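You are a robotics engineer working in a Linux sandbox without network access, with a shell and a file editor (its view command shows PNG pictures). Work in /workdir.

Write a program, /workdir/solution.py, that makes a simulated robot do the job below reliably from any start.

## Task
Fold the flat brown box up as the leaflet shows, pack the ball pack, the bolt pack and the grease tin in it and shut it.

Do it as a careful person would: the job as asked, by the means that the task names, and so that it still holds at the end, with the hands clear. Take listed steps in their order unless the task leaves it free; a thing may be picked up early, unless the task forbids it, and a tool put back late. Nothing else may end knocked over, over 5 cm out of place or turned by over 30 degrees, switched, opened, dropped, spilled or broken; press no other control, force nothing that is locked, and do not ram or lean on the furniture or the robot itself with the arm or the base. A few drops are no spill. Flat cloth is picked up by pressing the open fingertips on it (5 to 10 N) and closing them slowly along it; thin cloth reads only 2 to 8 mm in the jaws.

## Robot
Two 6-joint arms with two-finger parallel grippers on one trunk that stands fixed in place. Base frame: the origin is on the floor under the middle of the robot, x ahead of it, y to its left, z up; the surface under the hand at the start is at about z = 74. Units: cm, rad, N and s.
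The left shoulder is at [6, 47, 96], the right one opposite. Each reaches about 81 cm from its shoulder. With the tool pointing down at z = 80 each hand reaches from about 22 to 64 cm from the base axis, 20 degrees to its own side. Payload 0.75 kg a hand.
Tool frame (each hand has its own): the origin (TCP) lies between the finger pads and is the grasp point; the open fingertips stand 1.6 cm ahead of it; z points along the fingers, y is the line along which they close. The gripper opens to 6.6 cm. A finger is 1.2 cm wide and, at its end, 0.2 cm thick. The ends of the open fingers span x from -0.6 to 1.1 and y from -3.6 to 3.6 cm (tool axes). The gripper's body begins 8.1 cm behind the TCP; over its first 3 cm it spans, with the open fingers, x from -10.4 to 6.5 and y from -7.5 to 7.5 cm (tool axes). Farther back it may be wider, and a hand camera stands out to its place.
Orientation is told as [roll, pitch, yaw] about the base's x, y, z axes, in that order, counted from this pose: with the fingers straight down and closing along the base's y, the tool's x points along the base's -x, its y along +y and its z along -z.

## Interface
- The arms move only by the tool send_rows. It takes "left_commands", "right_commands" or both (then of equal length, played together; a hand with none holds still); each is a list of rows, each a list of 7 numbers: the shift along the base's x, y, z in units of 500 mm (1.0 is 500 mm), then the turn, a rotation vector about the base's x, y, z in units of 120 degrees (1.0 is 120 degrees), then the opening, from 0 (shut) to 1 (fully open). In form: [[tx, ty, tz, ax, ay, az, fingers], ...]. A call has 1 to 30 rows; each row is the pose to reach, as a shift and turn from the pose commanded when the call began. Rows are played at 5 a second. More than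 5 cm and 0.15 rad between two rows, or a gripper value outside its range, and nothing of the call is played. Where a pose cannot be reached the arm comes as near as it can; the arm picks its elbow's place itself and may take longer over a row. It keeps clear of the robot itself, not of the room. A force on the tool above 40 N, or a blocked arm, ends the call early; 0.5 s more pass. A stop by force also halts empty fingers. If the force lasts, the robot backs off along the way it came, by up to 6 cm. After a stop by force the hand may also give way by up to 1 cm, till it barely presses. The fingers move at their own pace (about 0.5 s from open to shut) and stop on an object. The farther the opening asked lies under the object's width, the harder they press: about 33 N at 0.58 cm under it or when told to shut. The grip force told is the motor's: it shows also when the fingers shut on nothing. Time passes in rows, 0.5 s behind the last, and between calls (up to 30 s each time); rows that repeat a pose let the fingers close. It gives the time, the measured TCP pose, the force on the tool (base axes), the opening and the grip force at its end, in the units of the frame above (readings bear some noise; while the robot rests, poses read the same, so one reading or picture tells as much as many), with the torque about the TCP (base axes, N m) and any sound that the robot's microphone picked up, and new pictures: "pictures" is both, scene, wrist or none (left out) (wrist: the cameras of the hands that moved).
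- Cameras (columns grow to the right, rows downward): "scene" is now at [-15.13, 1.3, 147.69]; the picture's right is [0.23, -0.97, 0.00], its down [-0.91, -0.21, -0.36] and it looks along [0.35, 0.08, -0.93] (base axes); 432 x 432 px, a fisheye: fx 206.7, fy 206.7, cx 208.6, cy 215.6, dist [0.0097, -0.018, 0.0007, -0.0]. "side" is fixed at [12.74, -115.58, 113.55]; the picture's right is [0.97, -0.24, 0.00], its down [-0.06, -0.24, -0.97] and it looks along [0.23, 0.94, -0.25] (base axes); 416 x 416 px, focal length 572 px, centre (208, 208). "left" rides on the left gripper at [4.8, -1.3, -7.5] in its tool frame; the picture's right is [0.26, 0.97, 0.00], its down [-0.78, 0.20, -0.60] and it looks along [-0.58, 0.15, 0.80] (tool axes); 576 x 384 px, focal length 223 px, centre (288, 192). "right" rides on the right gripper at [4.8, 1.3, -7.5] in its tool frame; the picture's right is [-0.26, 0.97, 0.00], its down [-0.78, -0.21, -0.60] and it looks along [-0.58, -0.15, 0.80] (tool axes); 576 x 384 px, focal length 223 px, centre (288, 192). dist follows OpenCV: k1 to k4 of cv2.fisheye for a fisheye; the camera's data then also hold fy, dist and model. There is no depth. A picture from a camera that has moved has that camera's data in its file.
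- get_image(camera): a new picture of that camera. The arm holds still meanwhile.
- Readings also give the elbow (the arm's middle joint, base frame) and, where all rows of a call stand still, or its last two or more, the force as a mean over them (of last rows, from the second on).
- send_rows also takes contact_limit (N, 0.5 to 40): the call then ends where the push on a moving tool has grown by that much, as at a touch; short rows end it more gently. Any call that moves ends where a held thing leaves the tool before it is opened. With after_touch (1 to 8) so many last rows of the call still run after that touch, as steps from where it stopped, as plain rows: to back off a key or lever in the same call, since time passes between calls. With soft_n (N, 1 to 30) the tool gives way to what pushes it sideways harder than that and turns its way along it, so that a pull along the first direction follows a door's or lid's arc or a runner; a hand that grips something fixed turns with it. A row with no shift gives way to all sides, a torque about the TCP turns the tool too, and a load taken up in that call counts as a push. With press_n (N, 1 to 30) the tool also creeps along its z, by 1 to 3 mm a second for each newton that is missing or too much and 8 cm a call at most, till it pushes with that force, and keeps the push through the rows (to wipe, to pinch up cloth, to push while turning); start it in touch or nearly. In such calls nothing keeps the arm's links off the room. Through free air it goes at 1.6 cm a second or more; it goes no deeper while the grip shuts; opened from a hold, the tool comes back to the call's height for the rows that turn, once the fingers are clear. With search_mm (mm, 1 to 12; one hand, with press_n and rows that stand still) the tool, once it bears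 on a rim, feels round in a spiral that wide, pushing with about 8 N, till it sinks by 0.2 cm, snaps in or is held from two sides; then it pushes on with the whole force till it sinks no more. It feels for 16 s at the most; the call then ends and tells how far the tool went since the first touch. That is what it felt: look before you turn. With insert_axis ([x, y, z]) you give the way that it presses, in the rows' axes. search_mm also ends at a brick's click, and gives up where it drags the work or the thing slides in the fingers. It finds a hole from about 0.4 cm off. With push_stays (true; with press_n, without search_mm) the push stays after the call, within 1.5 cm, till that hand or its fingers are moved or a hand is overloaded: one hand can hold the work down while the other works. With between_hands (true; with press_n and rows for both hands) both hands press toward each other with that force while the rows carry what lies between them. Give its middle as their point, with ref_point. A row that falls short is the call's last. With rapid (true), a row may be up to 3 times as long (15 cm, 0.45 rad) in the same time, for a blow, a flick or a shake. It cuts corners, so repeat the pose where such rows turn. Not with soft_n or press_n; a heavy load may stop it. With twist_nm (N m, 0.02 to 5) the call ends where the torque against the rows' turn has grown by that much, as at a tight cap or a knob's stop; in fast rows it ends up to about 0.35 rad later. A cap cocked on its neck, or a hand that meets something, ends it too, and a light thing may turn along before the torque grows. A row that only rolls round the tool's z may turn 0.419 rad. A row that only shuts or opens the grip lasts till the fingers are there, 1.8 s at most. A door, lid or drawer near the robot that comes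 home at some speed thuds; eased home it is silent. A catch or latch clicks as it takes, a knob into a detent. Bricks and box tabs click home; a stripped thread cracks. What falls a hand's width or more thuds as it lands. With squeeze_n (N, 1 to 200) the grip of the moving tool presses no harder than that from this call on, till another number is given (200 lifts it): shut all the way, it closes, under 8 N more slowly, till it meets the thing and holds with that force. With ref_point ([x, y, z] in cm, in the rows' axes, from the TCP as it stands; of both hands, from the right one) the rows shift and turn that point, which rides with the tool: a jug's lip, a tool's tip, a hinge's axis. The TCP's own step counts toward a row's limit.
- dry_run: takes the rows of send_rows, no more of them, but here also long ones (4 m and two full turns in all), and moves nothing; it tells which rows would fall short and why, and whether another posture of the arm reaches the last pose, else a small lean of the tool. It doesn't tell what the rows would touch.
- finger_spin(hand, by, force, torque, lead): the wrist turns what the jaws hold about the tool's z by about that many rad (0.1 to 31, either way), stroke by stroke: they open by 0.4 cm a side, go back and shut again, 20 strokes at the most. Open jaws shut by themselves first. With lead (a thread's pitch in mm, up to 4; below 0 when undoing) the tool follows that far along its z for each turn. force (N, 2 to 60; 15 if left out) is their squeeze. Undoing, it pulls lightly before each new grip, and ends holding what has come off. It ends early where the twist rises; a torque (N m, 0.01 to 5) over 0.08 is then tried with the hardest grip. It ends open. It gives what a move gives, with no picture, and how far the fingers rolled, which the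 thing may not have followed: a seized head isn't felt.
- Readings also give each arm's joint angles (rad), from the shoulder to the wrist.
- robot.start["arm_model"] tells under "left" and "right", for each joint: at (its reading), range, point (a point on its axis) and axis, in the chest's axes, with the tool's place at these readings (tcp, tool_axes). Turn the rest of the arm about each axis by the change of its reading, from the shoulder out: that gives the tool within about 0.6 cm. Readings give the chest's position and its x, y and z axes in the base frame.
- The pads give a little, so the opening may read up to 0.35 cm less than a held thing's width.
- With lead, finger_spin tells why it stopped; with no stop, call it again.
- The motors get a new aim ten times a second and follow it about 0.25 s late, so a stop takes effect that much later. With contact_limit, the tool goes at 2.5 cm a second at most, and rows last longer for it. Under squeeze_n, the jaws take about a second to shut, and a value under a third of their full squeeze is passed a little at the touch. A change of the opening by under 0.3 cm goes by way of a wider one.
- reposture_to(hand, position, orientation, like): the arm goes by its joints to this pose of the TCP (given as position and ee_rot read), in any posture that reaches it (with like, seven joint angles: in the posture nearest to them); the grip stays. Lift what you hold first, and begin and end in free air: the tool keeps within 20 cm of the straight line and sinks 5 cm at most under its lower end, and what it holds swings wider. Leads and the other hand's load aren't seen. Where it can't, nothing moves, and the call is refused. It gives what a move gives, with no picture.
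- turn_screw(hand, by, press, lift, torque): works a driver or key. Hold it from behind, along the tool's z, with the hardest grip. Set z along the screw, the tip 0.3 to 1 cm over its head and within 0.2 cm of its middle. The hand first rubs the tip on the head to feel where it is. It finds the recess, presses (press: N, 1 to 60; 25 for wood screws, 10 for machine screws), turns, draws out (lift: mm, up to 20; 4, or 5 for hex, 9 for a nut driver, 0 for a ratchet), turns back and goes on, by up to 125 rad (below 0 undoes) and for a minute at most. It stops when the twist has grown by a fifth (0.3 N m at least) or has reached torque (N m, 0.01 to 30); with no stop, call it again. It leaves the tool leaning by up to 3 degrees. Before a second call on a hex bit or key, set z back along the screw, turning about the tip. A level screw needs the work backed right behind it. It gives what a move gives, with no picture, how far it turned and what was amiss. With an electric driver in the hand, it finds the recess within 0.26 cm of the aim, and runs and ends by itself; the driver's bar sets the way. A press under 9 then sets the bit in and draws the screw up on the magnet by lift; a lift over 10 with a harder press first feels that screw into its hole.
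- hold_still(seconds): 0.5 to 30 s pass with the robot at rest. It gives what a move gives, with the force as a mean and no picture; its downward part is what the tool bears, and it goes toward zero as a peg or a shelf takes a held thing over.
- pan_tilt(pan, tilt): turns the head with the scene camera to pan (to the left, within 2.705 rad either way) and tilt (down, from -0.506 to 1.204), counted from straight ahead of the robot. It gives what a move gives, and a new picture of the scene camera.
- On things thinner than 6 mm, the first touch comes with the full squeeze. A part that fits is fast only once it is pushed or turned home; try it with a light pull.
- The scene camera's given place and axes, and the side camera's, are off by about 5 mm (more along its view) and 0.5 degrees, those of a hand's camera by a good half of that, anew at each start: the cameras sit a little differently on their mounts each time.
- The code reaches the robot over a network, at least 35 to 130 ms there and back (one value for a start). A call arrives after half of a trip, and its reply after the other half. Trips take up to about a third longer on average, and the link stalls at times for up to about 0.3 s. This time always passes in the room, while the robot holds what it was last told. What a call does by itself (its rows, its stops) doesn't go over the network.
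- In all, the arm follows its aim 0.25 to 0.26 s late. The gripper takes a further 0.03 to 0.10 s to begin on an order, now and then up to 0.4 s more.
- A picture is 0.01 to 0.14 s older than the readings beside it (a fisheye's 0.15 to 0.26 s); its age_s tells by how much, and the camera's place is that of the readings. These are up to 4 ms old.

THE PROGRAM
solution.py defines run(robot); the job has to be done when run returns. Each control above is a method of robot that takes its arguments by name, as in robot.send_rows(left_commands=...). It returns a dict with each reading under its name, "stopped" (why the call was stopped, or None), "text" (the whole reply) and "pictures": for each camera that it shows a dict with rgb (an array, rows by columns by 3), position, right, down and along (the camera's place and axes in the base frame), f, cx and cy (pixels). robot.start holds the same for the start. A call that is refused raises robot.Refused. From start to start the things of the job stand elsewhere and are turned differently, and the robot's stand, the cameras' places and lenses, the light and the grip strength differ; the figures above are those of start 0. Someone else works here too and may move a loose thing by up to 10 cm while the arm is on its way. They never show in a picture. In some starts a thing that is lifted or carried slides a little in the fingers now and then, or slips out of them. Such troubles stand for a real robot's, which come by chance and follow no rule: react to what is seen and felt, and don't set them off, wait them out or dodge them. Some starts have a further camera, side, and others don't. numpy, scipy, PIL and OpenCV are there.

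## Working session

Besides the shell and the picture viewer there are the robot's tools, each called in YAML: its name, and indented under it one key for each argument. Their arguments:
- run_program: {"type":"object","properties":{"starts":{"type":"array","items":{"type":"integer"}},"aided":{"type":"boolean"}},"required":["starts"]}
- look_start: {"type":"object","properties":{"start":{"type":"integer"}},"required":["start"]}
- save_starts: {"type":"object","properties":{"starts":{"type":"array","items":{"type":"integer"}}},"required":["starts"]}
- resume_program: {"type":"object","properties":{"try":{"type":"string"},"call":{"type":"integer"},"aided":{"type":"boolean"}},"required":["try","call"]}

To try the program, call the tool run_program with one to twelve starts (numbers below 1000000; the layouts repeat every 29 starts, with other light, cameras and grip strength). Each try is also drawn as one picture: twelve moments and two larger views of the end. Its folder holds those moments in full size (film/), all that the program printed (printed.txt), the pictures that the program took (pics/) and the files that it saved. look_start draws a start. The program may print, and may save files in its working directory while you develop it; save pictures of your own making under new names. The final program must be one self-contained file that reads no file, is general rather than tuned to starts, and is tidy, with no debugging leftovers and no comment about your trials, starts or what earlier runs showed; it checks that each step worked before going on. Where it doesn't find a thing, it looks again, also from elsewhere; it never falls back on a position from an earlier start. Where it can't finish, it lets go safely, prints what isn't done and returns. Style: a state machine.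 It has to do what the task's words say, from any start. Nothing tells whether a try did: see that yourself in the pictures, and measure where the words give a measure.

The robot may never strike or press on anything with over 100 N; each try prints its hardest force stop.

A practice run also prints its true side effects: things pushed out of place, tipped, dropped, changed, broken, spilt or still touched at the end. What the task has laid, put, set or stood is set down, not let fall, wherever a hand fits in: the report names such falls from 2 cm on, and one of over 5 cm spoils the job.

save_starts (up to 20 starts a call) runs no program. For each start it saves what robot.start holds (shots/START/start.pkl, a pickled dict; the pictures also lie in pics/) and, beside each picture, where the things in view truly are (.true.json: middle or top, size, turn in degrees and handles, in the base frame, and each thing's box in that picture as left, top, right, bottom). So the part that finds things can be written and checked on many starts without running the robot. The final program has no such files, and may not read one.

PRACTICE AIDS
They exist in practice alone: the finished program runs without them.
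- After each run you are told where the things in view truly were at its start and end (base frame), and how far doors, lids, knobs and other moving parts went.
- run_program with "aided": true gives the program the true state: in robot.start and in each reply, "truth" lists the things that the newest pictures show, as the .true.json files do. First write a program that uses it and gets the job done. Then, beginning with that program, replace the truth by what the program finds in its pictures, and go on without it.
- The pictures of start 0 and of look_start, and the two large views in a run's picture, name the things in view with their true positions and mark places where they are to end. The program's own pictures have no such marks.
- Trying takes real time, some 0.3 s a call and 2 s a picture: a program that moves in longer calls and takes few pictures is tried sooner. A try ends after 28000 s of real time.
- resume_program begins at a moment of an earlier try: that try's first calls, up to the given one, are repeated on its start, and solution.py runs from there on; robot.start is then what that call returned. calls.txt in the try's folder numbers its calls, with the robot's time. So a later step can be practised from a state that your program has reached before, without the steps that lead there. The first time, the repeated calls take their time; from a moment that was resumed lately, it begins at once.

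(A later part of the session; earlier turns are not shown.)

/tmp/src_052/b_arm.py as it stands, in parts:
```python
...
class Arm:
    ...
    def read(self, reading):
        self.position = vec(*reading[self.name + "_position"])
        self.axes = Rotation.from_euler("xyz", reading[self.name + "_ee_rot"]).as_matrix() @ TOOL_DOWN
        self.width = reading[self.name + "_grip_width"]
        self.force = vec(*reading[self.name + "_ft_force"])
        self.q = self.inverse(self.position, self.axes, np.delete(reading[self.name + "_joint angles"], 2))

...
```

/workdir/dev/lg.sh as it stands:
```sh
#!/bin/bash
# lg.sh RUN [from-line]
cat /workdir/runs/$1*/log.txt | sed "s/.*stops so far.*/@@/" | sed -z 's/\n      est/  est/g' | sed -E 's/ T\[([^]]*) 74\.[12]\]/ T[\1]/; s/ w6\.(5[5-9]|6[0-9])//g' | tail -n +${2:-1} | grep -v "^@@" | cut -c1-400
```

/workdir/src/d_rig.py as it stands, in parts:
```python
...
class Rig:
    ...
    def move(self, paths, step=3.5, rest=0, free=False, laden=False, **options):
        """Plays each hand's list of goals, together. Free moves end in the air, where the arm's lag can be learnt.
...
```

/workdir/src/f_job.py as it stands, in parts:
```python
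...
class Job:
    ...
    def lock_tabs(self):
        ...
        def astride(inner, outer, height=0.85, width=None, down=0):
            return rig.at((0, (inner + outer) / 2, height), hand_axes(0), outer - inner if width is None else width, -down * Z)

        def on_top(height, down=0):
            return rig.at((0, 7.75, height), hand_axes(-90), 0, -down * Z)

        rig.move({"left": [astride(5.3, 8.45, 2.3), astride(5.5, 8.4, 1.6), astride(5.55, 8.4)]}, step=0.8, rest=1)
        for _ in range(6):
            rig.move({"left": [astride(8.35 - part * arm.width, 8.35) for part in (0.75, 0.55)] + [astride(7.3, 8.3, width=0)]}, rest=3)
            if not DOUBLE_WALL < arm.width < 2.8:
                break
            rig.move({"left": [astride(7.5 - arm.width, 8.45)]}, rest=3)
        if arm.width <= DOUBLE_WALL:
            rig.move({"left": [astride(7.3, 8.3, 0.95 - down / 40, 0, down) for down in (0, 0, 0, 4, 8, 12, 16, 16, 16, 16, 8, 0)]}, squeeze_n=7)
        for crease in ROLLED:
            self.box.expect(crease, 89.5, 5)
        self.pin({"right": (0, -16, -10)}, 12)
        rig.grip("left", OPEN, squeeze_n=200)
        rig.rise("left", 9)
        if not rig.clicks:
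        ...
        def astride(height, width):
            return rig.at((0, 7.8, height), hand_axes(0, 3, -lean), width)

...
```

```bash
cd /workdir; for s in 39 41 48 33 47 30 31; do echo "--- $s"; dev/lg.sh 061_start$s | sed -n '/== lock its/,/heard/p' | grep -v "^.*see" | cut -c1-130 | head -14; done
```

```text
--- 39
== lock its tabs 229 t=423
230   ! stopped in row 5 (left hand): the held thing left the tool; the commanded pose is now the measured one
231 t=426 |l [0.33 6.77 1.45] d[0.33 -0.20 0.60] e1.0 F[-2 3 2] w3.18
231 t=426 |l [0.33 6.77 1.45] d[0.33 -0.20 0.60] e1.0 F[-2 3 2] w3.18
232 t=428 |l [0.12 7.34 1.51] d[0.12 -0.46 0.66] e1.1 F[4 -6 -2] w2.17
233 t=430 |l [0.20 6.95 1.41] d[0.20 0.06 0.56] e0.6 F[-5 6 3] w3.15
234 t=431 |l [0.13 7.32 1.56] d[0.13 -0.48 0.71] e1.1 F[5 -5 0] w1.90
235 t=433 |l [0.28 6.85 1.36] d[0.28 -0.18 0.51] e0.8 F[-2 3 2] w2.78
236 t=435 |l [0.08 7.50 1.54] d[0.08 -0.30 0.69] e0.9 F[1 -2 -2] w1.74
237 t=437 |l [0.32 7.10 1.34] d[0.32 -0.01 0.49] e0.7 F[-3 5 3] w2.69
238 t=439 |l [0.17 7.37 1.51] d[0.17 -0.43 0.66] e1.2 F[4 -5 -1] w1.42
239 t=440 |l [0.16 7.27 1.22] d[0.16 0.00 0.37] e0.4 F[-5 6 2] w2.40
240 t=442 |l [0.09 7.58 1.29] d[0.09 -0.22 0.44] e0.7 F[4 -5 -0] w0.84
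241   ! heard: click, click
--- 41
== lock its tabs 192 t=361
193   ! stopped in row 5 (left hand): the held thing left the tool; the commanded pose is now the measured one
194 t=364 |l [0.18 6.83 1.25] d[0.18 -0.14 0.40] e0.7 F[-0 3 5] w2.63
194 t=364 |l [0.18 6.83 1.25] d[0.18 -0.14 0.40] e0.7 F[-0 3 5] w2.63
195 t=366 |l [0.10 7.30 1.42] d[0.10 -0.50 0.57] e1.1 F[3 -5 -1] w1.84
196 t=368 |l [0.22 7.08 1.25] d[0.22 0.03 0.40] e0.6 F[-3 6 3] w2.79
197 t=370 |l [0.03 7.63 1.34] d[0.03 -0.17 0.49] e0.6 F[2 -2 -0] w0.82
198   ! heard: click, click
--- 48
== lock its tabs 204 t=374
205   ! stopped in row 5 (left hand): the held thing left the tool; the commanded pose is now the measured one
206 t=377 |l [0.05 6.98 1.18] d[0.05 0.01 0.33] e0.2 F[-4 5 1] w2.95
206 t=377 |l [0.05 6.98 1.18] d[0.05 0.01 0.33] e0.2 F[-4 5 1] w2.95
207 t=379 |l [0.05 7.43 1.68] d[0.05 -0.37 0.83] e0.9 F[3 -4 -1] w1.51
208 t=380 |l [0.07 7.15 1.34] d[0.07 -0.07 0.49] e0.3 F[-3 7 2] w2.47
209 t=382 |l [-0.06 7.55 1.44] d[-0.06 -0.25 0.59] e0.5 F[5 -6 -3] w0.83
210   ! heard: click, click
--- 33
== lock its tabs 202 t=385
203   ! stopped in row 5 (left hand): the held thing left the tool; the commanded pose is now the measured one
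204 t=388 |l [0.39 6.93 1.55] d[0.39 -0.04 0.70] e0.8 F[-4 8 7] w2.92
204 t=388 |l [0.39 6.93 1.55] d[0.39 -0.04 0.70] e0.8 F[-4 8 7] w2.92
205 t=391 |l [0.23 7.46 1.70] d[0.23 -0.34 0.85] e1.0 F[1 -4 -0] w0.85
206   ! heard: click, click
--- 47
== lock its tabs 189 t=359
190   ! stopped in row 5 (left hand): the held thing left the tool; the commanded pose is now the measured one
191 t=362 |l [0.09 7.09 1.41] d[0.09 0.12 0.56] e0.5 F[-4 7 2] w2.89
191 t=362 |l [0.09 7.09 1.41] d[0.09 0.12 0.56] e0.5 F[-4 7 2] w2.89
192 t=364 |l [0.00 7.66 1.68] d[0.00 -0.14 0.83] e0.8 F[3 -5 -2] w0.80
193 t=368 |l [-0.08 7.87 1.52] d[-0.08 0.07 0.57] e0.3 F[2 -3 -1] w0.80
194 t=369 |r [0.04 -15.90 1.57] d[0.04 0.10 -0.30] e0.2 F[1 2 2]
196 t=371 |r [-0.07 -16.10 0.35] d[-0.07 -0.10 -0.02] e0.3 F[3 4 12]
197 t=372 |l [-0.07 7.74 1.61] d[-0.05 0.08 0.66] e0.3 F[1 -0 -2]
198 t=374 |l [0.24 7.43 10.22] d[0.27 -0.24 0.27] e0.3 F[-1 0 -3]
199 favours {'front wall': 35.800000000000004, 'wall top': 35.800000000000004, 'inner wall': 35.800000000000004} {'front wall': 8.
199 favours {'front wall': 62.65, 'wall top': 62.65, 'inner wall': 62.65} {'front wall': 35.800000000000004, 'wall top': 35.800000
199 favours {'front wall': 89.5, 'wall top': 89.5, 'inner wall': 89.5} {'front wall': 62.65, 'wall top': 62.65, 'inner wall': 62.6
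200 t=379 |l [-0.28 7.88 6.76] d[-0.28 0.13 0.26] e0.6 F[1 -1 2] w0.00
--- 30
== lock its tabs 216 t=380
217 t=382 |l [-0.07 7.32 0.84] d[-0.07 0.34 -0.01] e0.8 F[-3 3 4] w2.89
218 t=383 |l [-0.06 7.85 1.24] d[-0.06 0.05 0.39] e0.7 F[3 -3 -2] w0.81
219   ! heard: click, click
--- 31
== lock its tabs 197 t=381
198 t=384 |l [-0.13 6.88 0.72] d[-0.13 -0.10 -0.13] e0.1 F[0 -2 7] w2.63
199 t=386 |l [-0.07 7.60 0.89] d[-0.07 -0.20 0.04] e0.3 F[4 -7 -3] w0.80
200   ! heard: click, click
```

```bash
cd /workdir; python3 - <<'E'
p='src/f_job.py'; s=open(p).read()
a='''rig.move({"left": [astride(7.5 - arm.width, 8.45)]}, rest=3)'''
assert s.count(a)==1
s=s.replace(a,'''rig.move({"left": [astride(7.5 - arm.width, 8.45)]}, rest=3, free=True)''')
open(p,'w').write(s)
E
dev/lg.sh 061_start43 | sed -n '/== fold the flap/,/== pack the ball/p' | sed -E 's/ (FS|NS|FBE|NBE|FFE|NFE|FW|WT|IW)=[-0-9/]+//g' | cut -c1-190; for d in runs/061_*; do echo $d $(grep -E "pry|^==" $d/log.txt | sed -E 's/^[0-9]+ pry ([0-9]+) [0-9.]+ -> /\1:/; s/^== (fold up the |fold the )?([a-z]+ ?[a-z]*).*/|\2/' | tr '\n' ' ' | sed -E 's/\|[a-z ]+ \|/|/g; s/\|[a-z ]+ \|/|/g;s/\|[a-z ]+ \|/|/g;s/\|[a-z ]+ \|/|/g'); done
```

```text
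== fold the flap 310 t=560
311 t=563 |r [3.30 -34.98 9.68] d[-0.20 -0.11 -0.28] e0.2 F[-4 -1 1]
312 t=565 |l [-0.69 -20.27 2.14] d[0.11 -0.27 0.06] e0.1 F[-5 6 2]
313 see left 1 est[38.4 10.4] 0.0 T[38.7 10.9] 1 FWG=61/62 NWG=66/66
314 t=567 |l [-0.71 -19.88 0.56] d[0.09 0.12 -0.02] e0.6 F[6 -9 17]
315 t=569 |r [3.48 -30.49 2.15] d[-0.02 -0.01 -0.01] e0.3 F[-2 -2 2]
316 see right 1 est[38.2 10.4] 0.1 T[38.7 10.9] 1 FWG=61/62 NWG=66/66
317 t=572 |r [3.28 -29.53 1.00] d[-0.22 0.34 0.04] e1.2 F[-2 -15 3] |l [-0.71 -19.68 0.56] d[-0.03 0.28 -0.03] e0.7 F[1 6 20]
318 t=576 |r [2.04 -25.63 3.81] d[-1.46 3.51 0.45] e2.7 F[0 -1 -4]
318 pry 13 0 -> 3.83
319 t=578 |r [3.49 -30.64 4.51] d[-0.01 0.03 0.05] e0.3 F[4 3 -3] |l [-0.62 -19.59 0.55] d[0.06 0.36 -0.04] e0.9 F[2 -0 23]
320 t=579 |r [3.42 -31.46 9.86] d[-0.08 -0.09 -0.11] e0.3 F[-0 1 -3]
321 favours {'flap': 19.200000000000003} {'flap': 4.800000000000001} -> 0.5
321 favours {'flap': 33.599999999999994} {'flap': 4.800000000000001} -> 0.17
321 favours {'flap': 48} {'flap': 4.800000000000001} -> 0.1
321 see right 1 est[38.0 10.6] 1.1 T[37.9 11.3] 3 FWG=61/62 NWG=66/66 flap=4/0
322 t=582 |r [3.33 -30.41 2.09] d[-0.17 0.07 -0.07] e0.2 F[-4 -3 2]
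323 see right 1 est[37.7 10.8] 1.5 T[37.9 11.3] 3 FWG=61/62 NWG=66/66 flap=3/0
324 t=584 |r [3.50 -29.43 1.00] d[0.00 0.44 0.04] e1.1 F[-3 -17 8] |l [-0.66 -19.88 0.54] d[0.05 0.48 -0.05] e0.8 F[2 7 22]
325 t=589 |r [2.17 -25.53 4.02] d[-1.33 3.62 0.66] e3.0 F[1 -0 -3]
325 pry 13 0 -> 3.91
326 t=590 |r [3.80 -30.63 4.45] d[0.30 0.04 -0.02] e0.5 F[5 3 -3] |l [-0.60 -19.81 0.54] d[0.11 0.54 -0.04] e0.7 F[-2 4 22]
327 t=592 |r [3.62 -31.35 9.88] d[0.12 0.02 -0.09] e0.1 F[1 -0 -3]
328 favours {'flap': 19.200000000000003} {'flap': 4.800000000000001} -> 0.5
328 favours {'flap': 33.599999999999994} {'flap': 4.800000000000001} -> 0.21
328 favours {'flap': 48} {'flap': 4.800000000000001} -> 0.12
328 see right 1 est[37.7 11.0] 2.6 T[37.1 11.7] 5 FWG=61/62 NWG=66/66 flap=5/0
329 t=594 |r [3.41 -30.62 2.14] d[-0.09 -0.14 -0.03] e0.3 F[-3 -3 3]
330 see right 1 est[37.3 11.2] 3.2 T[37.1 11.7] 5 FWG=61/62 NWG=66/66 flap=4/0
331 t=597 |r [3.38 -29.54 0.98] d[-0.12 0.33 0.01] e1.0 F[-4 -18 4] |l [-0.77 -20.14 0.52] d[0.17 0.62 -0.06] e0.8 F[-0 11 23]
332 t=601 |r [2.11 -25.54 3.73] d[-1.39 3.60 0.38] e3.0 F[2 -1 -6]
332 pry 13 0 -> 3.88
333 t=603 |r [3.61 -30.42 4.43] d[0.11 0.25 -0.03] e0.5 F[5 3 -3] |l [-0.64 -20.06 0.55] d[0.30 0.70 -0.03] e0.8 F[2 1 22]
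334 t=604 |r [3.49 -31.20 9.99] d[-0.01 0.18 0.03] e0.2 F[-0 1 -4]
335 favours {'flap': 19.200000000000003} {'flap': 4.800000000000001} -> 0.5
335 favours {'flap': 33.599999999999994} {'flap': 4.800000000000001} -> 0.21
335 favours {'flap': 48} {'flap': 4.800000000000001} -> 0.12
335 see right 1 est[37.3 11.3] 4.3 T[36.3 11.9] 8 FWG=61/62 NWG=66/66 flap=6/1
336 t=607 |r [3.53 -30.61 2.32] d[0.03 -0.14 0.15] e0.4 F[-2 -1 2]
337 see right 1 est[37.1 11.5] 4.8 T[36.3 11.9] 8 FWG=61/62 NWG=66/66 flap=5/1
338 t=609 |r [3.35 -29.56 0.95] d[-0.15 0.31 -0.01] e1.1 F[-5 -19 9] |l [-0.98 -20.37 0.53] d[0.34 0.73 -0.05] e0.9 F[0 11 24]
339 t=614 |r [1.88 -25.68 3.39] d[-1.62 3.47 0.03] e3.0 F[-2 -3 -8]
339 pry 13 0 -> 3.83
340 t=615 |r [3.58 -30.72 4.28] d[0.08 -0.04 -0.19] e0.7 F[4 2 -4] |l [-0.88 -20.41 0.55] d[0.44 0.69 -0.03] e0.9 F[-2 7 22]
341 t=616 |r [3.55 -31.22 9.99] d[0.05 0.15 0.02] e0.3 F[0 1 -4]
342 favours {'flap': 19.200000000000003} {'flap': 4.800000000000001} -> 0.5
342 favours {'flap': 33.599999999999994} {'flap': 4.800000000000001} -> 0.17
342 favours {'flap': 48} {'flap': 4.800000000000001} -> 0.1
342 see right 1 est[37.0 11.6] 6.0 T[35.5 12.0] 11 FWG=61/62 NWG=66/66 flap=7/2
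343 t=619 |r [3.68 -30.53 2.22] d[0.18 -0.05 0.06] e0.2 F[-2 -2 2]
344 see right 1 est[36.9 11.7] 6.3 T[35.5 12.0] 11 FWG=61/62 NWG=66/66 flap=7/2
345 t=622 |r [3.29 -29.44 1.00] d[-0.21 0.43 0.03] e1.3 F[-5 -18 9] |l [-1.24 -20.56 0.53] d[0.42 0.70 -0.06] e1.1 F[-3 15 23]
346 t=626 |r [2.38 -26.02 3.89] d[-1.12 3.12 0.53] e2.7 F[0 -4 -4]
346 pry 13 0 -> 3.36
347 t=628 |r [3.51 -30.66 4.50] d[0.01 0.01 0.04] e0.1 F[5 3 -4] |l [-1.20 -20.54 0.54] d[0.46 0.72 -0.05] e1.2 F[2 3 25]
348 t=629 |r [3.46 -31.18 9.66] d[-0.04 0.19 -0.30] e0.2 F[1 0 -3]
349 favours {'flap': 19.200000000000003} {'flap': 4.800000000000001} -> 0.5
349 favours {'flap': 33.599999999999994} {'flap': 4.800000000000001} -> 0.71
349 favours {'flap': 48} {'flap': 33.599999999999994} -> 0.27
349 see right 1 est[36.8 11.8] 7.5 T[34.9 12.1] 12 FWG=61/62 NWG=66/66 flap=36/34
350 t=632 |r [3.41 -30.70 2.30] d[-0.09 -0.23 0.14] e0.3 F[-3 -2 2]
351 see right 0 est[36.8 11.8] 7.5 T[34.9 12.1] 12 FWG=61/62 NWG=66/66 flap=36/34
352 t=634 |r [2.53 -27.64 1.03] d[-0.97 2.24 0.07] e1.5 F[-5 -4 1] |l [-1.57 -20.60 0.54] d[0.46 0.67 -0.04] e1.1 F[1 6 22]
353 t=638 |r [2.69 -26.49 3.17] d[-0.81 2.65 0.41] e2.0 F[2 -2 -7]
353 pry 8 0.6 -> 2.8
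354 t=640 |r [2.91 -26.85 3.79] d[-0.59 1.01 -0.10] e0.8 F[1 -2 -7] |l [-1.57 -20.61 0.54] d[0.47 0.67 -0.04] e1.0 F[1 1 23]
355 t=642 |r [3.20 -24.51 2.94] d[-0.30 0.58 -0.10] e0.4 F[-3 -3 5] w3.01 |l [-1.57 -20.61 0.54] d[0.47 0.67 -0.04] e0.9 F[2 1 23]
355 hinge -> 147.21
356 t=644 |r [3.19 -24.52 2.95] d[-0.31 0.57 -0.09] e0.5 F[-0 -2 4] w2.98
356 hinge -> 146.96
357 t=645 |r [3.19 -24.56 2.98] d[-0.31 0.54 -0.05] e0.7 F[-4 -3 4] w2.98
357 hinge -> 146.2
358 t=647 |r [3.33 -24.57 3.02] d[-0.17 0.52 -0.02] e0.4 F[-2 -1 3] w2.98
358 hinge -> 145.65
359 t=649 |r [3.33 -24.58 3.01] d[-0.17 0.51 -0.03] e0.3 F[-3 -1 4] w2.98
359 hinge -> 145.72
360 t=650 |r [3.34 -24.59 3.01] d[-0.16 0.51 -0.03] e0.4 F[-3 -1 4] w2.98
360 hinge -> 145.66
361 t=652 |r [3.34 -24.59 3.01] d[-0.16 0.51 -0.03] e0.4 F[-3 -1 4] w3.00
361 hinge -> 145.66
362 t=654 |r [3.34 -24.59 3.01] d[-0.16 0.51 -0.03] e0.4 F[-2 -1 2] w3.00
363 t=657 |r [3.61 -33.57 9.87] d[0.11 0.02 -0.09] e0.5 F[0 0 -2]
364 favours {'flap': 34.0} {'flap': 8.5} -> 0.83
364 favours {'flap': 59.49999999999999} {'flap': 34.0} -> 0.94
364 favours {'flap': 85} {'flap': 59.49999999999999} -> 0.97
364 see right 1 est[35.9 12.0] 8.8 T[34.9 12.0] 12 FWG=61/62 NWG=66/66 flap=85/83
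365 t=660 |l [-1.53 -21.54 10.99] d[0.17 0.05 0.40] e0.3 F[-1 1 -3]
366 peek scene est[35.9 12.0] 8.8 T[34.9 11.9] 12 FWG=61/62 NWG=66/66 flap=85/83
== raise the lid 366 t=660
367 t=664 |l [-0.23 2.30 1.86] d[-0.23 0.30 -0.06] e0.5 F[1 -1 3] |r [0.01 -19.96 2.25] d[0.01 0.04 0.38] e0.3 F[-0 -0 3]
369 see left 1 est[35.7 12.0] 9.6 T[34.9 11.9] 12 FWG=61/62 NWG=66/66 flap=85/83
369 see right 1 est[35.5 11.8] 10.0 T[34.9 11.9] 12 FWG=61/62 NWG=66/66 flap=84/83
370 t=666 |l [0.04 1.87 0.37] d[0.04 -0.13 -0.05] e0.6 F[-1 1 6] |r [-0.14 -19.93 0.27] d[-0.14 0.07 -0.10] e0.2 F[0 2 10]
371 t=669 |l [0.87 -5.10 0.37] d[0.24 0.07 -0.05] e0.6 F[-3 9 8] |r [-2.70 -26.83 0.27] d[0.02 0.09 -0.10] e0.4 F[4 5 9]
372 t=671 |l [-0.34 1.76 8.46] d[0.09 -0.06 0.04] e0.6 F[0 0 -3] |r [0.02 -20.31 8.01] d[-0.04 -0.14 -0.37] e0.2 F[1 1 -3]
375 see left 1 est[36.1 5.7] 4.6 T[36.5 6.0] 5 FWG=61/61 NWG=65/66 flap=84/83
375 see right 1 est[36.1 5.6] 4.6 T[36.5 6.0] 5 FWG=60/61 NWG=65/66 flap=84/83
375 see scene 1 est[36.1 5.6] 4.6 T[36.5 6.0] 5 FWG=60/61 NWG=65/66 flap=85/83
376 t=674 |l [0.20 1.85 2.17] d[0.20 -0.15 0.25] e0.1 F[0 -0 2] |r [0.09 -20.09 1.86] d[0.09 -0.09 -0.01] e0.4 F[0 1 2]
378 see left 1 est[36.1 5.7] 4.6 T[36.5 6.0] 5 FWG=60/61 NWG=65/66 flap=85/83
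378 see right 1 est[36.1 5.6] 4.7 T[36.5 6.0] 5 FWG=60/61 NWG=65/66 flap=85/83
379 t=677 |l [-0.04 1.99 0.36] d[-0.04 -0.01 -0.05] e0.4 F[2 -0 12] |r [-0.02 -19.94 0.27] d[-0.02 0.06 -0.10] e0.5 F[1 0 7]
380 t=678 |l [1.02 1.19 0.36] d[-0.45 -0.12 -0.06] e0.5 F[-8 7 12] |r [-0.48 -20.92 0.26] d[-0.19 -0.30 -0.11] e1.1 F[4 4 4]
381 t=681 |l [-0.17 1.99 8.28] d[-0.14 -0.07 -0.14] e0.4 F[-1 -0 -3] |r [0.07 -20.09 8.47] d[0.07 -0.15 0.10] e0.6 F[0 0 -4]
384 see left 1 est[36.9 5.1] 1.5 T[37.3 5.4] 2 FWG=60/61 NWG=65/66 flap=85/83
384 see right 1 est[36.9 4.9] 1.5 T[37.3 5.4] 2 FWG=60/61 NWG=65/66 flap=85/83
384 see scene 1 est[37.0 4.9] 1.5 T[37.3 5.4] 2 FWG=60/61 NWG=65/66 flap=85/83
385 t=687 |l [0.04 2.00 1.76] d[0.04 -0.00 -0.02] e0.5 F[1 -0 3] w0.00 |r [-0.07 -28.62 6.34] d[-0.07 0.32 0.02] e0.7 F[0 2 2] w4.01
386 see right 1 est[36.9 4.9] 1.6 T[37.3 5.4] 2 FWG=60/61 NWG=65/66 flap=85/83
387 t=689 |l [-0.09 2.20 0.22] d[-0.14 0.12 -0.06] e0.3 F[2 -3 12] w0.00 |r [-0.11 -29.08 2.24] d[-0.11 -0.13 -0.08] e0.5 F[1 1 2] w4.01
388 t=691 |r [-0.13 -28.84 2.23] d[-0.13 0.11 -0.09] e0.5 F[-1 3 3] w0.22
390 t=699 |r [0.26 -24.54 13.51] d[0.26 -0.38 -0.07] e1.6 F[-5 2 -4] w0.22
391 t=702 |r [0.03 -28.11 6.60] d[0.03 -0.07 0.00] e0.7 F[4 3 -3] w0.21
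392 t=703 |r [-0.07 -28.13 6.54] d[-0.07 -0.09 -0.06] e0.2 F[3 3 -2] w4.00
393 t=707 |r [-0.16 -27.74 2.61] d[-0.16 -0.06 -0.08] e0.4 F[-3 -3 3]
394 t=711 |r [-0.14 -18.08 15.94] d[-0.14 -0.18 0.04] e0.4 F[1 -0 -4]
395 t=715 |r [-0.06 -3.51 20.46] d[-0.06 -0.02 -0.07] e0.4 F[-4 -6 -2]
397 t=726 |r [0.20 -27.54 20.01] d[0.20 -0.09 0.11] e0.4 F[6 2 -1]
398 favours {'back wall': 15.600000000000001, 'lid': 0.8} {'back wall': 3.9000000000000004, 'lid': 0.2} -> 0.89
398 favours {'back wall': 27.299999999999997, 'lid': 1.4} {'back wall': 15.600000000000001, 'lid': 0.8} -> 0.98
398 favours {'back wall': 39, 'lid': 2} {'back wall': 27.299999999999997, 'lid': 1.4} -> 0.94
398 see right 1 est[36.7 4.6] 2.1 T[37.2 5.2] 2 BW=42/40 lid=-1/9 FWG=60/61 NWG=65/66 flap=85/82
399 t=728 |l [0.11 2.33 10.34] d[-0.22 0.01 0.07] e0.4 F[-0 -0 -2] w0.00
400 peek scene est[36.7 4.6] 2.1 T[37.2 5.3] 2 BW=42/40 lid=-1/9 FWG=60/61 NWG=65/66 flap=85/82
== pack the ball pack 400 t=728
runs/061_start30 |far side 13:0.33 8:0.28 |near side 13:3.86 13:2.18 8:1.85 |front wall 13:2.26 8:1.78 |far wing 13:0.62 8:0.14 |near wing 13:0.66 8:0.19 |flap 13:4.09 13:3.0 8:2.53 |take the
runs/061_start31 |far side 13:0.43 8:0.13 |near side 13:0.61 8:0.35 |front wall 13:0.08 8:0.2 |far wing 13:0.68 8:0.15 |near wing 13:3.08 13:0.29 8:0.27 |flap 13:0.86 8:2.05 |take the
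runs/061_start32 |far side 13:0.64 8:0.04 |near side 13:0.63 8:0.26 |front wall 13:0.11 8:0.42 |far wing 13:0.79 8:0.18 |near wing 13:0.66 8:0.23 |flap 13:1.29 8:2.24 |take the
runs/061_start33 |far side 13:0.51 8:0.32 |near side 13:0.42 8:0.26 |front wall 13:2.43 8:1.83 |far wing 13:0.6 8:0.19 |near wing 13:0.55 8:0.31 |flap 13:1.92 8:2.29 |take the
runs/061_start38 |far side 13:0.16 8:0.27 |near side 13:3.59 13:0.98 8:1.75 |front wall 13:2.24 8:1.62 |far wing 13:0.79 8:0.1 |near wing 13:0.73 8:0.17 |flap 13:0.61 8:1.85 |take the
runs/061_start39 |far side 13:0.67 8:0.17 |near side == TROUBLE fold up the near side 89 stopped in row 6 (left hand): the force on the tool passed its limit at 40 N (the readings are from after the stop); the commanded pose is now the measured one |near side 13:0.39 8:0.69 |front wall 13:2.27 8:1.89 |far wing 13:0.74 8:0.21 |near wing 13:0.58 8:0.15 |flap 13:1.14 8:2.33 |take the
runs/061_start41 |far side 13:0.32 8:0.24 |near side 13:0.57 8:0.18 |front wall 13:2.31 8:1.9 |far wing 13:0.63 8:0.12 |near wing 13:0.45 8:0.14 |flap 13:0.58 8:1.87 |take the
runs/061_start43 |far side 13:1.78 13:0.55 8:0.84 |near side 13:2.47 13:1.62 8:1.87 |front wall 13:0.66 8:1.55 |far wing 13:0.9 8:0.24 |near wing 13:0.79 8:0.3 |flap 13:3.83 13:3.91 13:3.88 13:3.83 13:3.36 8:2.8 |take the
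runs/061_start45 |far side 13:0.19 8:0.15 |near side 13:1.05 8:0.29 |front wall 13:1.86 8:1.35 |far wing 13:0.7 8:0.05 |near wing 13:0.63 8:0.12 |flap 13:3.96 13:2.92 8:2.42 |take the
runs/061_start46 |far side 13:0.38 8:0.17 |near side 13:0.57 8:0.61 |front wall 13:2.28 8:1.67 |far wing 13:0.7 8:0.13 |near wing 13:0.65 8:0.22 |flap 13:1.2 8:1.99 |take the
runs/061_start47 |far side 13:0.16 8:0.26 |near side 13:0.43 8:0.87 |front wall 13:1.16 8:1.77 |far wing 13:0.42 8:0.14 |near wing 13:0.37 8:0.34 |flap 13:0.29 8:1.38 |take the
runs/061_start48 |far side 13:0.37 8:0.25 |near side 13:3.35 13:1.42 8:1.62 |front wall 13:2.13 8:1.73 |far wing 13:0.74 8:0.08 |near wing 13:0.8 8:0.17 |flap 13:1.36 8:2.29 |take the
```

```bash
cd /workdir; ls; wc -l src/*; cat dev/mk.py; cat src/g_run.py
```

```text
dev
pics
runs
sheet.py
shots
solution.py
src
start0
tools.py
v
  149 src/a_geom.py
  141 src/b_arm.py
  338 src/c_track.py
  114 src/d_rig.py
   82 src/e_items.py
  636 src/f_job.py
   56 src/g_run.py
 1516 total
import sys,glob,pickle,base64
# mk.py exp.py [run call]   builds the dev solution.py ;  mk.py final  builds the real one
src=''.join(open(f).read() for f in sorted(glob.glob('/workdir/src/*.py')))
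if sys.argv[1]=='final':
    open('/workdir/solution.py','w').write(src); sys.exit()
blob=None
if len(sys.argv)>2:
    d=glob.glob(f'/workdir/runs/{sys.argv[2]}*')[0]; f=open(d+'/states.pkl','rb'); have=[]
    try:
        while True:
            s=pickle.load(f); have.append(s['n'])
            if s['n']==int(sys.argv[3]): blob=base64.b64encode(pickle.dumps(s)).decode()
    except EOFError: pass
    assert blob, have
    print('resume',d.replace('/workdir/',''),sys.argv[3])
out=src+'\n'+open('/workdir/dev/harness.py').read()+f'\nSAVED={blob!r}\n'+open(sys.argv[1]).read()
compile(out,'solution.py','exec')
open('/workdir/solution.py','w').write(out)
# ---------------------------------------------------------------- the state machine

TRIES = 4


def states_of(job):
    """The states in their order, each with its action and the state to go back to when it fails."""
    actions = {
        "find the box": job.survey,
        "clear the way": job.make_room,
        "fold up the far side": partial(job.raise_side, 1),
        "fold up the near side": partial(job.raise_side, -1),
        "fold in the back ears": job.fold_back_ears,
        "clear the way again": job.make_room,
        "fold in the front ears": job.fold_front_ears,
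        "fold up the front wall": job.raise_front,
        "roll the front wall over the ears": job.roll_over,
        "lock its tabs": job.lock_tabs,
        "fold the far wing": partial(job.fold_wing, 1),
        "fold the near wing": partial(job.fold_wing, -1),
        "fold the flap": job.fold_flap,
        "raise the lid": job.raise_lid,
        **{f"pack the {item.name}": partial(job.pack, item) for item in job.items},
        "tip the lid over": job.tip_lid,
        "tuck in the wings": job.tuck_wings,
        "tuck in the flap": job.tuck_flap,
        "press the lid shut": job.press_shut,
        "take the hands away and see that it stays shut": job.check_shut,
    }
    back_to = {"lock its tabs": "roll the front wall over the ears", "tuck in the wings": "tip the lid over",
               **dict.fromkeys(list(actions)[-2:], "tuck in the flap")}
    return {state: (action, back_to.get(state, state)) for state, action in actions.items()}


def run(robot):
    job = Job(robot)
    states, failures = states_of(job), Counter()
    order = [*states, "done"]
    state, lost = order[0], False
    while state != "done":
        action, fallback = states[state]
        try:
            if lost and state != order[0]:
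                job.find_again()
            action()
            state, lost = order[order.index(state) + 1], False
        except (Trouble, robot.Refused) as trouble:
            print(f"Trouble in '{state}': {trouble}")
            failures[state] += 1
            with suppress(robot.Refused):
                job.let_go()
            if failures[state] == TRIES:
                print("Not done:", ", ".join(order[order.index(state):-1]))
                return
            state, lost = getattr(trouble, "back_to", None) or fallback, True
    print("The box is folded, packed and shut.")
```

```bash
cd /workdir; cat src/f_job.py | sed -n 1,330p
```

```text
# ---------------------------------------------------------------- the job

TUCK = 4.28  # depth of the wings and the flap
DOUBLE_WALL = 0.92  # the most that the jaws read on the front wall when its tabs stand over their slots
WINGS, ROLLED = ("far wing", "near wing"), ("front wall", "wall top", "inner wall")
ON_FRONT_WALL, ON_FLOOR = (0, 10.5, 25), (0, 2, 15)  # where the left hand presses to slide the card, and its lean
OVER_THINGS, OVER_WALL = 2.8, 7.3  # how high things are carried
SHUT_PLACE = (37.5, -4, 0)  # where both hands reach round the box to shut it
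LID_STANDS = [{"back wall": back, "lid": lid, **dict.fromkeys(WINGS, 88 if lid > 40 else 60)}
              for back, lid in ((40, 3), (45, 17), (60, 22), (85, 25), (90, 50), (90, 62), (90, 75), (90, 90))]
HOLD = 22  # N with which one hand pins the card while the other folds it


def finger(point, rotation, outward, width=OPEN):
    """Where the middle of the tips has to be so that the finger on the outward side has its lowest corner at this point."""
    across = rotation[:, 1] * np.sign(rotation[:, 1] @ outward)
    return point - across * width / 2 + Z * 0.52 * abs(rotation[2, 0])


def other(hand):
    return HANDS[hand == "left"]


class Hinge:
    """A panel, the place on its crease where a hand works, and how that hand is held."""

    def __init__(self, rig, hand, point, out, width, rotation, jaws=OPEN):
        self.rig, self.hand, self.point, self.out, self.width = rig, hand, vec(*point, 0), out, width
        self.rotation, self.jaws = rotation, jaws

    def with_hand(self, rotation, jaws=OPEN):
        return Hinge(self.rig, self.hand, self.point[:2], self.out, self.width, rotation, jaws)

    def at(self, reach, height, inward=0, down=0):
        """The outer finger, so far out from the crease and so high, pushing inward and down."""
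        tip = finger(self.point + reach * self.out + height * Z, self.rotation, self.out, self.jaws)
        return self.rig.at(tip, self.rotation, self.jaws, -inward * self.out - down * Z)

    def arc(self, degrees, radius, squeeze=0, lift=0, drop=0):
        """The outer finger on the panel at that angle, pushing toward the crease and round it."""
        (reach, height), (cos, sin) = polar(radius, degrees), polar(1, degrees)
        return self.at(reach, height - drop, squeeze * cos + lift * sin, squeeze * sin - lift * cos)

    def angle(self):
        """How far round the crease the outer finger has come."""
        offset = self.rig.tip(self.hand) - finger(self.point + CARD / 2 * Z, self.rotation, self.out, self.jaws)
        return np.degrees(np.arctan2(offset[2], offset @ self.out))


class Job:
    def __init__(self, robot):
        self.robot, self.rig = robot, Rig(robot)
        self.box, self.arms = self.rig.box, self.rig.arms
        self.items, self.table, self.carried = things_to_pack(), None, None

    # -------------------------------------------------------- finding things

    def park(self, *hands):
        self.rig.move({hand: [Goal(vec(36, 34 * self.arms[hand].side - 4, 96), hand_axes(-45 * self.arms[hand].side), OPEN)]
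                       for hand in hands}, rest=1, free=True)

    def search(self, turns, stands=({},)):
        """Searches for the box with the head's camera, from one direction after another."""
        self.park(*HANDS)
        for pan, tilt in ((-0.1, 1.0), (-0.4, 0.8), (0.2, 1.2)):
            scene = View("scene", self.robot.pan_tilt(pan=pan, tilt=tilt)["pictures"]["scene"], self.arms)
            if self.box.search(scene, turns, stands):
                return scene
        raise Trouble("the box doesn't show")

    def survey(self):
        """Finds the flat box and the table's edges, and learns how the hands' cameras sit."""
        rig, scene, unknown = self.rig, self.search(np.arange(-180, 180, 4)), set(HANDS)
        for n, (left, right) in enumerate((((-2, 17, 16), (0, -16, 16)), ((-3, 11, 8), (5, -12, 8)))):
            rig.move({"left": [rig.at(left, hand_axes(-90 * n, 10 + 15 * n))], "right": [rig.at(right, hand_axes(-90 * n, -15 * n))]},
                     rest=1, free=True)
            for hand in HANDS:
                view = rig.view(hand)
                if hand in unknown and self.box.find_mount(view):
                    unknown.remove(hand)
                require(self.box.update(view) >= 0, "the box isn't where it was")
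        self.table = Table(self.box.camera(scene)[0])

    def find_again(self):
        raised = self.box.angle("back wall") > 20
        self.search(np.arange(-60, 61, 4), LID_STANDS if raised else [{}])
        offsets = {"left": (-2, 17, 20 if raised else 15), "right": (0, -18, 24 if raised else 15)}
        self.rig.move({hand: [Goal(self.box.origin + offsets[hand], hand_axes(0, 20 * arm.side), OPEN)] for hand, arm in self.arms.items()},
                      rest=1, free=True)
        self.rig.look(*HANDS)

    def let_go(self):
        """Puts back what is being carried, and draws both hands out and up."""
        if self.carried and self.arms["left"].width > 2.5:
            with suppress(Trouble):
                self.carry(self.carried, self.carried.centre, self.arms["left"].present().rotation)
        self.carried = None
        for hand, arm in self.arms.items():
            start, width = arm.present(), min(arm.width + 2, OPEN)
            drawn = start.tip - 3 * start.rotation[:, 2] + Z
            raised = vec(*drawn[:2], max(drawn[2], TABLE + 9))
            clear = vec(drawn[0] - 2, drawn[1] + 4 * arm.side, max(drawn[2], TABLE + 16))
            for path in ([(start.tip, start.width)] * 2 + [(start.tip, width)] * 3, [(drawn, width), (raised, width)], [(clear, width)]):
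                with suppress(Trouble):
                    self.rig.move({hand: [Goal(tip, start.rotation, jaws) for tip, jaws in path]}, rest=1, free=len(path) == 1, squeeze_n=200)

    def find_items(self, items):
        """Looks over the table from one place after another till all of them have shown."""
        missing = list(items)
        for x, y, yaw in ((42, 28, -90), (42, 15, -90), (30, 22, 0), (44, 22, 0), (36, 36, -90), (50, 30, -45), (36, 5, -45)):
            self.rig.move({"left": [Goal(vec(x, y, TABLE + 21), hand_axes(yaw, 15 * (y < 10)), 0)]}, rest=1, free=True)
            camera = self.box.camera(self.rig.view("left"))[0]
            missing = [item for item in missing if not item.find(camera)]
            if not missing:
                return
        raise Trouble(f"the {missing[0].name} doesn't show")

    # -------------------------------------------------------- moving the things to pack

    def grip_for(self, item):
        """The left hand's yaw and lean for a thing, and whether it then grips the long way."""
        options = []
        for yaw in np.arange(-90, 1, 15) if item.round else (item.yaw + 125 + vec(0, 90)) % 180 - 125:
            lengthwise = not item.round and abs((yaw - item.yaw + 45) % 180 - 45) > 45
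            for lean in range(0, 40, 5):
                reach = self.arms["left"].reach(item.centre, item_axes(yaw, lean))
                options.append((20 * max(reach - 57.5, 0) + lean + 30 * lengthwise + abs(yaw + 90) / 50, yaw, lean, lengthwise))
        return min(options)[1:]

    def pick(self, item):
        """Grips a thing where it is seen from close above. Returns the hand's lean, and whether it grips the long way."""
        rig, arm = self.rig, self.arms["left"]
        for _ in range(5):
            aimed, (yaw, lean, lengthwise) = item.centre, self.grip_for(item)
            rotation = item_axes(yaw, lean)
            rig.move({"left": [Goal(aimed + height * Z, rotation, OPEN) for height in (9, 4.5)]}, rest=1, free=True)
            if not item.find(self.box.camera(rig.view("left"))[0], aimed):
                self.find_items([item])
                continue
            twist = 0 if item.round else (item.yaw - yaw + 90 * lengthwise + 90) % 180 - 90
            if np.linalg.norm(item.centre - aimed) > 1 or abs(twist) > 12:
                continue
            rotation = item_axes(yaw + twist, lean)
            rig.move({"left": [Goal(item.centre + height * Z, rotation, OPEN) for height in (2.8, GRIP_HEIGHT)]}, step=0.6, rest=1)
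            if arm.true_tip()[0][2] < TABLE + 1.4:
                rig.grip("left", 0)
                if abs(arm.width - item.size[int(not lengthwise)] + 0.15) < 0.5:
                    self.carried = item
                    return lean, lengthwise
                rig.grip("left", OPEN)
            rig.rise("left", 5)
        raise Trouble(f"the {item.name} couldn't be gripped")

    def carry(self, item, place, rotation):
        """Takes what the left hand grips to that place, no higher than need be, and sets it down."""
        rig, arm = self.rig, self.arms["left"]
        start, end, held = arm.present(), Goal(place + GRIP_HEIGHT * Z, rotation, 0), arm.width
        count = int(np.linalg.norm(end.tip - start.tip) / 1.8)
        path = [start.toward(end, part) for part in np.linspace(0, 1, count + 2)]
        for goal in path:
            beside_box = (np.abs((goal.tip - self.box.origin) @ self.box.axes)[:2] - (SIDE_X, END_Y)).max()
            goal.tip[2] = TABLE + GRIP_HEIGHT + np.clip(OVER_WALL + 5 - beside_box, OVER_THINGS, OVER_WALL)
        item.fell = True
        rig.move({"left": path + [path[-1], Goal(end.tip + OVER_THINGS * Z, rotation, 0)]}, step=2.6, rest=1, free=True, laden=True)
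        rig.grip("left", 0)
        require(abs(arm.width - held) < 1, f"the {item.name} slipped")
        rig.move({"left": [Goal(end.tip + above * Z, rotation, 0, -down * Z) for above, down in ((1, 0), (0, 0), (0, 3))]}, step=0.5, rest=1)
        rig.grip("left", min(held + 1.4, OPEN))
        rig.rise("left", path[-1].tip[2] - end.tip[2] + 2.5)
        item.centre, item.fell, self.carried = place, False, None

    def set_aside(self, item):
        """Moves a thing to the nearest bare spot that is clear of the card and easy to reach."""
        spots = self.table.bare_spots(4.2)
        require(len(spots), "the table has no bare spot")
        lean, lengthwise = self.pick(item)
        gaps = np.min([np.linalg.norm(spots - near.centre, axis=1) for near in self.items if near is not item], 0)
        faults = np.maximum([INNER_END + 8 - spots[:, 1], 8.5 - gaps, spots[:, 0] - 54], 0).sum(0)
        best = (np.linalg.norm(spots - item.centre, axis=1) + 20 * faults).argmin()
        self.carry(item, spots[best], item_axes(0 if lengthwise else -90, lean))
        item.yaw = 90.0

    def make_room(self):
        for _ in range(4):
            self.find_items(self.items)
            in_way = [item for item in self.items if item.centre[1] < INNER_END + 6.5 and item.centre[0] < self.work_place()[0] + 19]
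            if not in_way:
                return
            for item in sorted(in_way, key=lambda item: -item.centre[1]):
                self.set_aside(item)
        raise Trouble("the things to pack are still in the way")

    def lies_within(self, item, x=SIDE_X - 1, y=END_Y - 1):
        return (np.abs((item.centre - self.box.origin) @ self.box.axes) < (x, y, 1)).all()

    def pack(self, item):
        """Puts a thing in its berth. One that fell into the box is taken up and set down anew if the hand fits round it."""
        for _ in range(4):
            self.find_items([item])
            yaw, lean, lengthwise = self.grip_for(item)
            if self.lies_within(item):
                if not (item.fell and self.lies_within(item, 3.7, 4.5) and abs(yaw + 90) < 25):
                    return
                item.fell = False
            elif lengthwise or lean > 15:
                self.set_aside(item)
                continue
            self.rig.look("left", "scene")
            lean, lengthwise = self.pick(item)
            place = item.centre if lengthwise or lean > 20 else self.box.origin + self.box.axes @ item.berth
            self.carry(item, place, self.box.axes @ item_axes(-90 * (not lengthwise), lean))
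            if item.find(self.box.camera(self.rig.view("left"))[0], place, CARD) and self.lies_within(item):
                return
        raise Trouble(f"the {item.name} isn't in the box")

    # -------------------------------------------------------- holding and sliding the card

    def work_place(self, reach=SIDE_X + WALL, y=-5.5):
        """Where the card's near edge, so far from the box's middle, lies either well on the table or well over its edge."""
        return vec(reach + (25.75 if self.table.near > 27.2 else max(25.75, self.table.near + 2.1)), y, TABLE)

    def bearing(self, hand, down, sideways=(0, 0, 0)):
        """The hand stays where it is and pushes so."""
        goal = self.arms[hand].present()
        return Goal(goal.tip, goal.rotation, goal.width, self.box.axes @ sideways - down * Z)

    def pin(self, spots, force):
        """Pins the card to the table with both open fingertips of each hand; a spot is x, y and the hand's lean."""
        def over(heights, parts):
            return {hand: [self.rig.at((x, y, CARD + 0.52 * abs(np.sin(np.radians(lean))) + height), hand_axes(-90, lean), OPEN, -part * force * Z)
                           for height, part in zip(heights, parts)] for hand, (x, y, lean) in spots.items()}

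        self.rig.move(over((8.5, 1.5), (0, 0)), rest=1, free=True)
        self.rig.look(*spots)
        self.rig.move(over((0.7, 0, 0, 0), (0, 0, 0.4, 1)), step=0.8)

    def slide(self, left, place):
        """Slides the card under both hands' fingertips till it lies square at that place; the left hand presses at that spot."""
        rig = self.rig
        for slack in (1.4, 1, 1, 1.4, 2):
            offset, yaw = place - self.box.origin, np.degrees(self.box.x[2])
            if (np.abs([*offset[:2], yaw]) < slack * vec(0.7, 1.3, 3)).all():
                return
            self.pin({"left": left, "right": (0, -20, -10)}, 8)
            origin, paths = self.box.origin, {}
            for hand, arm in self.arms.items():
                start, turns = arm.present(), [turn(Z, -k / 4 * yaw) for k in range(5)]
                tips = [origin + k / 4 * offset + rotation @ (start.tip - origin) for k, rotation in enumerate(turns)]
                drag = start.push + 2.5 * unit(tips[-1] - tips[0])
                paths[hand] = [Goal(tip, rotation @ start.rotation, OPEN, drag) for tip, rotation in zip(tips, turns)]
            rig.move(paths, step=1.2, rest=1)
            self.box.x[Tracker.PLACE] = *place[:2], 0
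            rig.rise(*HANDS, 8)
            rig.look(*HANDS, "scene", moved=True)
        raise Trouble("the box doesn't slide into place")

    # -------------------------------------------------------- folding

    def pry(self, hinge, squeeze, drop):
        """Sets a fingertip on the table beside a panel, presses it against the edge and lifts. Returns how far the tip ends off its arc."""
        rig, hand, holder, edge = self.rig, hinge.hand, other(hinge.hand), hinge.width
        rig.move({hand: [hinge.at(edge + 0.8, 3), hinge.at(edge + 0.6, 1.2)]}, step=1.5, rest=1, free=True)
        rig.look(hand)
        path = [hinge.at(edge + 0.55, 0.3), hinge.at(edge + 0.55, 0, 0, 2), hinge.at(edge + 0.55, 0, 0, 5), hinge.at(edge + 0.5, 0, 4, 4),
                hinge.at(edge, 0, 5, 4), hinge.at(edge, 0, squeeze, 5), hinge.at(edge, 0, squeeze + 1, 3)]
        plain, braced = self.bearing(holder, HOLD), self.bearing(holder, HOLD, 0.5 * squeeze * hinge.out)
        rig.move({hand: path, holder: [plain] * 5 + [braced]}, step=0.6)
        lifts = [hinge.arc(degrees, edge, squeeze, min(degrees / 2, 2 + degrees / 8), drop * min(degrees / 14, 1)) for degrees in range(0, 35, 2)]
        rig.move({hand: lifts})
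        arm = self.arms[hand]
        return np.linalg.norm(arm.true_tip()[0] - arm.goal.tip)

    def lift_edge(self, crease, hinge):
        """Pries a flat panel up a little, lets it settle, then gets the fingertip under it and lifts it halfway."""
        rig, hand, edge, holder, ajar = self.rig, hinge.hand, hinge.width, other(hinge.hand), False
        for _ in range(7):
            standing = self.box.angle(crease) > 24
            miss = self.pry(hinge, *((8, 0.6) if ajar or standing else (13, 0)))
            held = standing or miss < 1.15 or miss < 2.7 and self.box.favours({crease: 42}, {crease: 2}, rig.view(hand)) > 0.45
            if standing or held and ajar:
                onward = [hinge.arc(degrees, edge, squeeze, 4, 0.7) for degrees, squeeze in ((43, 5), (58, 2))]
                rig.move({hand: onward, holder: [self.bearing(holder, HOLD)]}, step=0.6)
                return
            rig.move({hand: [hinge.arc(33, edge, 4, 2), hinge.at(edge + 0.8, 3.5)], holder: [self.bearing(holder, HOLD)]}, step=0.8)
            if ajar := held:
                self.box.expect(crease, 9, 4)
            else:
                rig.move({hand: [hinge.at(edge + 1.5, 9)]}, rest=1, free=True)
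                self.gauge(hand, {crease: 48})
        raise Trouble(f"the {crease} can't be pried up")

    def press_over(self, hinge, peak, leave):
        """Pushes a lifted panel on to the peak angle, holds it there to take its set, and eases it back."""
        rig, hand, holder, radius = self.rig, hinge.hand, other(hinge.hand), hinge.width - 1.2
        angles, force, short = np.linspace(75, peak, 6), peak / 22, []
        rig.move({hand: [hinge.arc(degrees, radius, 0, degrees / 22, -CARD) for degrees in angles], holder: [self.bearing(holder, HOLD)]},
                 step=1.2, rest=1)
        while sum(degrees < 2.5 for degrees in short) < 7 and len(short) < 16:
            short.append(peak - hinge.angle())
            force = np.clip(force + np.clip(0.45 * short[-1], -3, 4), 0, 22)
            rig.move({hand: [hinge.arc(peak, radius, 0, force, -CARD)]}, rest=4)
        rig.move({hand: [hinge.arc(degrees, radius, drop=-CARD) for degrees in angles[-2::-1]] + leave}, step=1.5, rest=1, free=True)

    def gauge(self, hand, folded):
        """Measures in a hand's picture how far some creases have come on their way to these angles."""
        view = self.rig.view(hand)
        best, *others = [{crease: part * degrees for crease, degrees in folded.items()} for part in (0.1, 0.4, 0.7, 1)]
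        for stand in others:
            if self.box.favours(stand, best, view) > 0.5:
                best = stand
        for crease, degrees in best.items():
            self.box.expect(crease, degrees, 7)
        self.box.loosen(0.3, 1)
        self.box.update(view)

    def confirm(self, hand, crease, degrees, others=()):
        self.gauge(hand, {crease: degrees, **dict(others)})
        require(self.box.angle(crease) > degrees - 10, f"the {crease} isn't up")

    def raise_side(self, s):
        side = END_NAMES[s] + " side"
        self.slide(ON_FRONT_WALL, self.work_place())
        hinge = Hinge(self.rig, "right", (s * SIDE_X, -5.5), s * X, WALL, hand_axes(-90, -16 - 4 * s, 7 * s))
        self.rig.move({"right": [self.rig.at((4 * s, -14, 9), hinge.rotation), hinge.at(WALL + 0.8, 8)]})
        self.pin({"left": (-2.5 * s, 0.2, 33)}, HOLD)
        self.lift_edge(side, hinge)
        self.press_over(hinge, 152, [hinge.at(2, 4), hinge.at(4, 9)])
        self.confirm("right", side, 89, {f"{END_NAMES[s]} {end} ear": -20 for end in ("front", "back")})
        self.rig.rise("left", 8)
```

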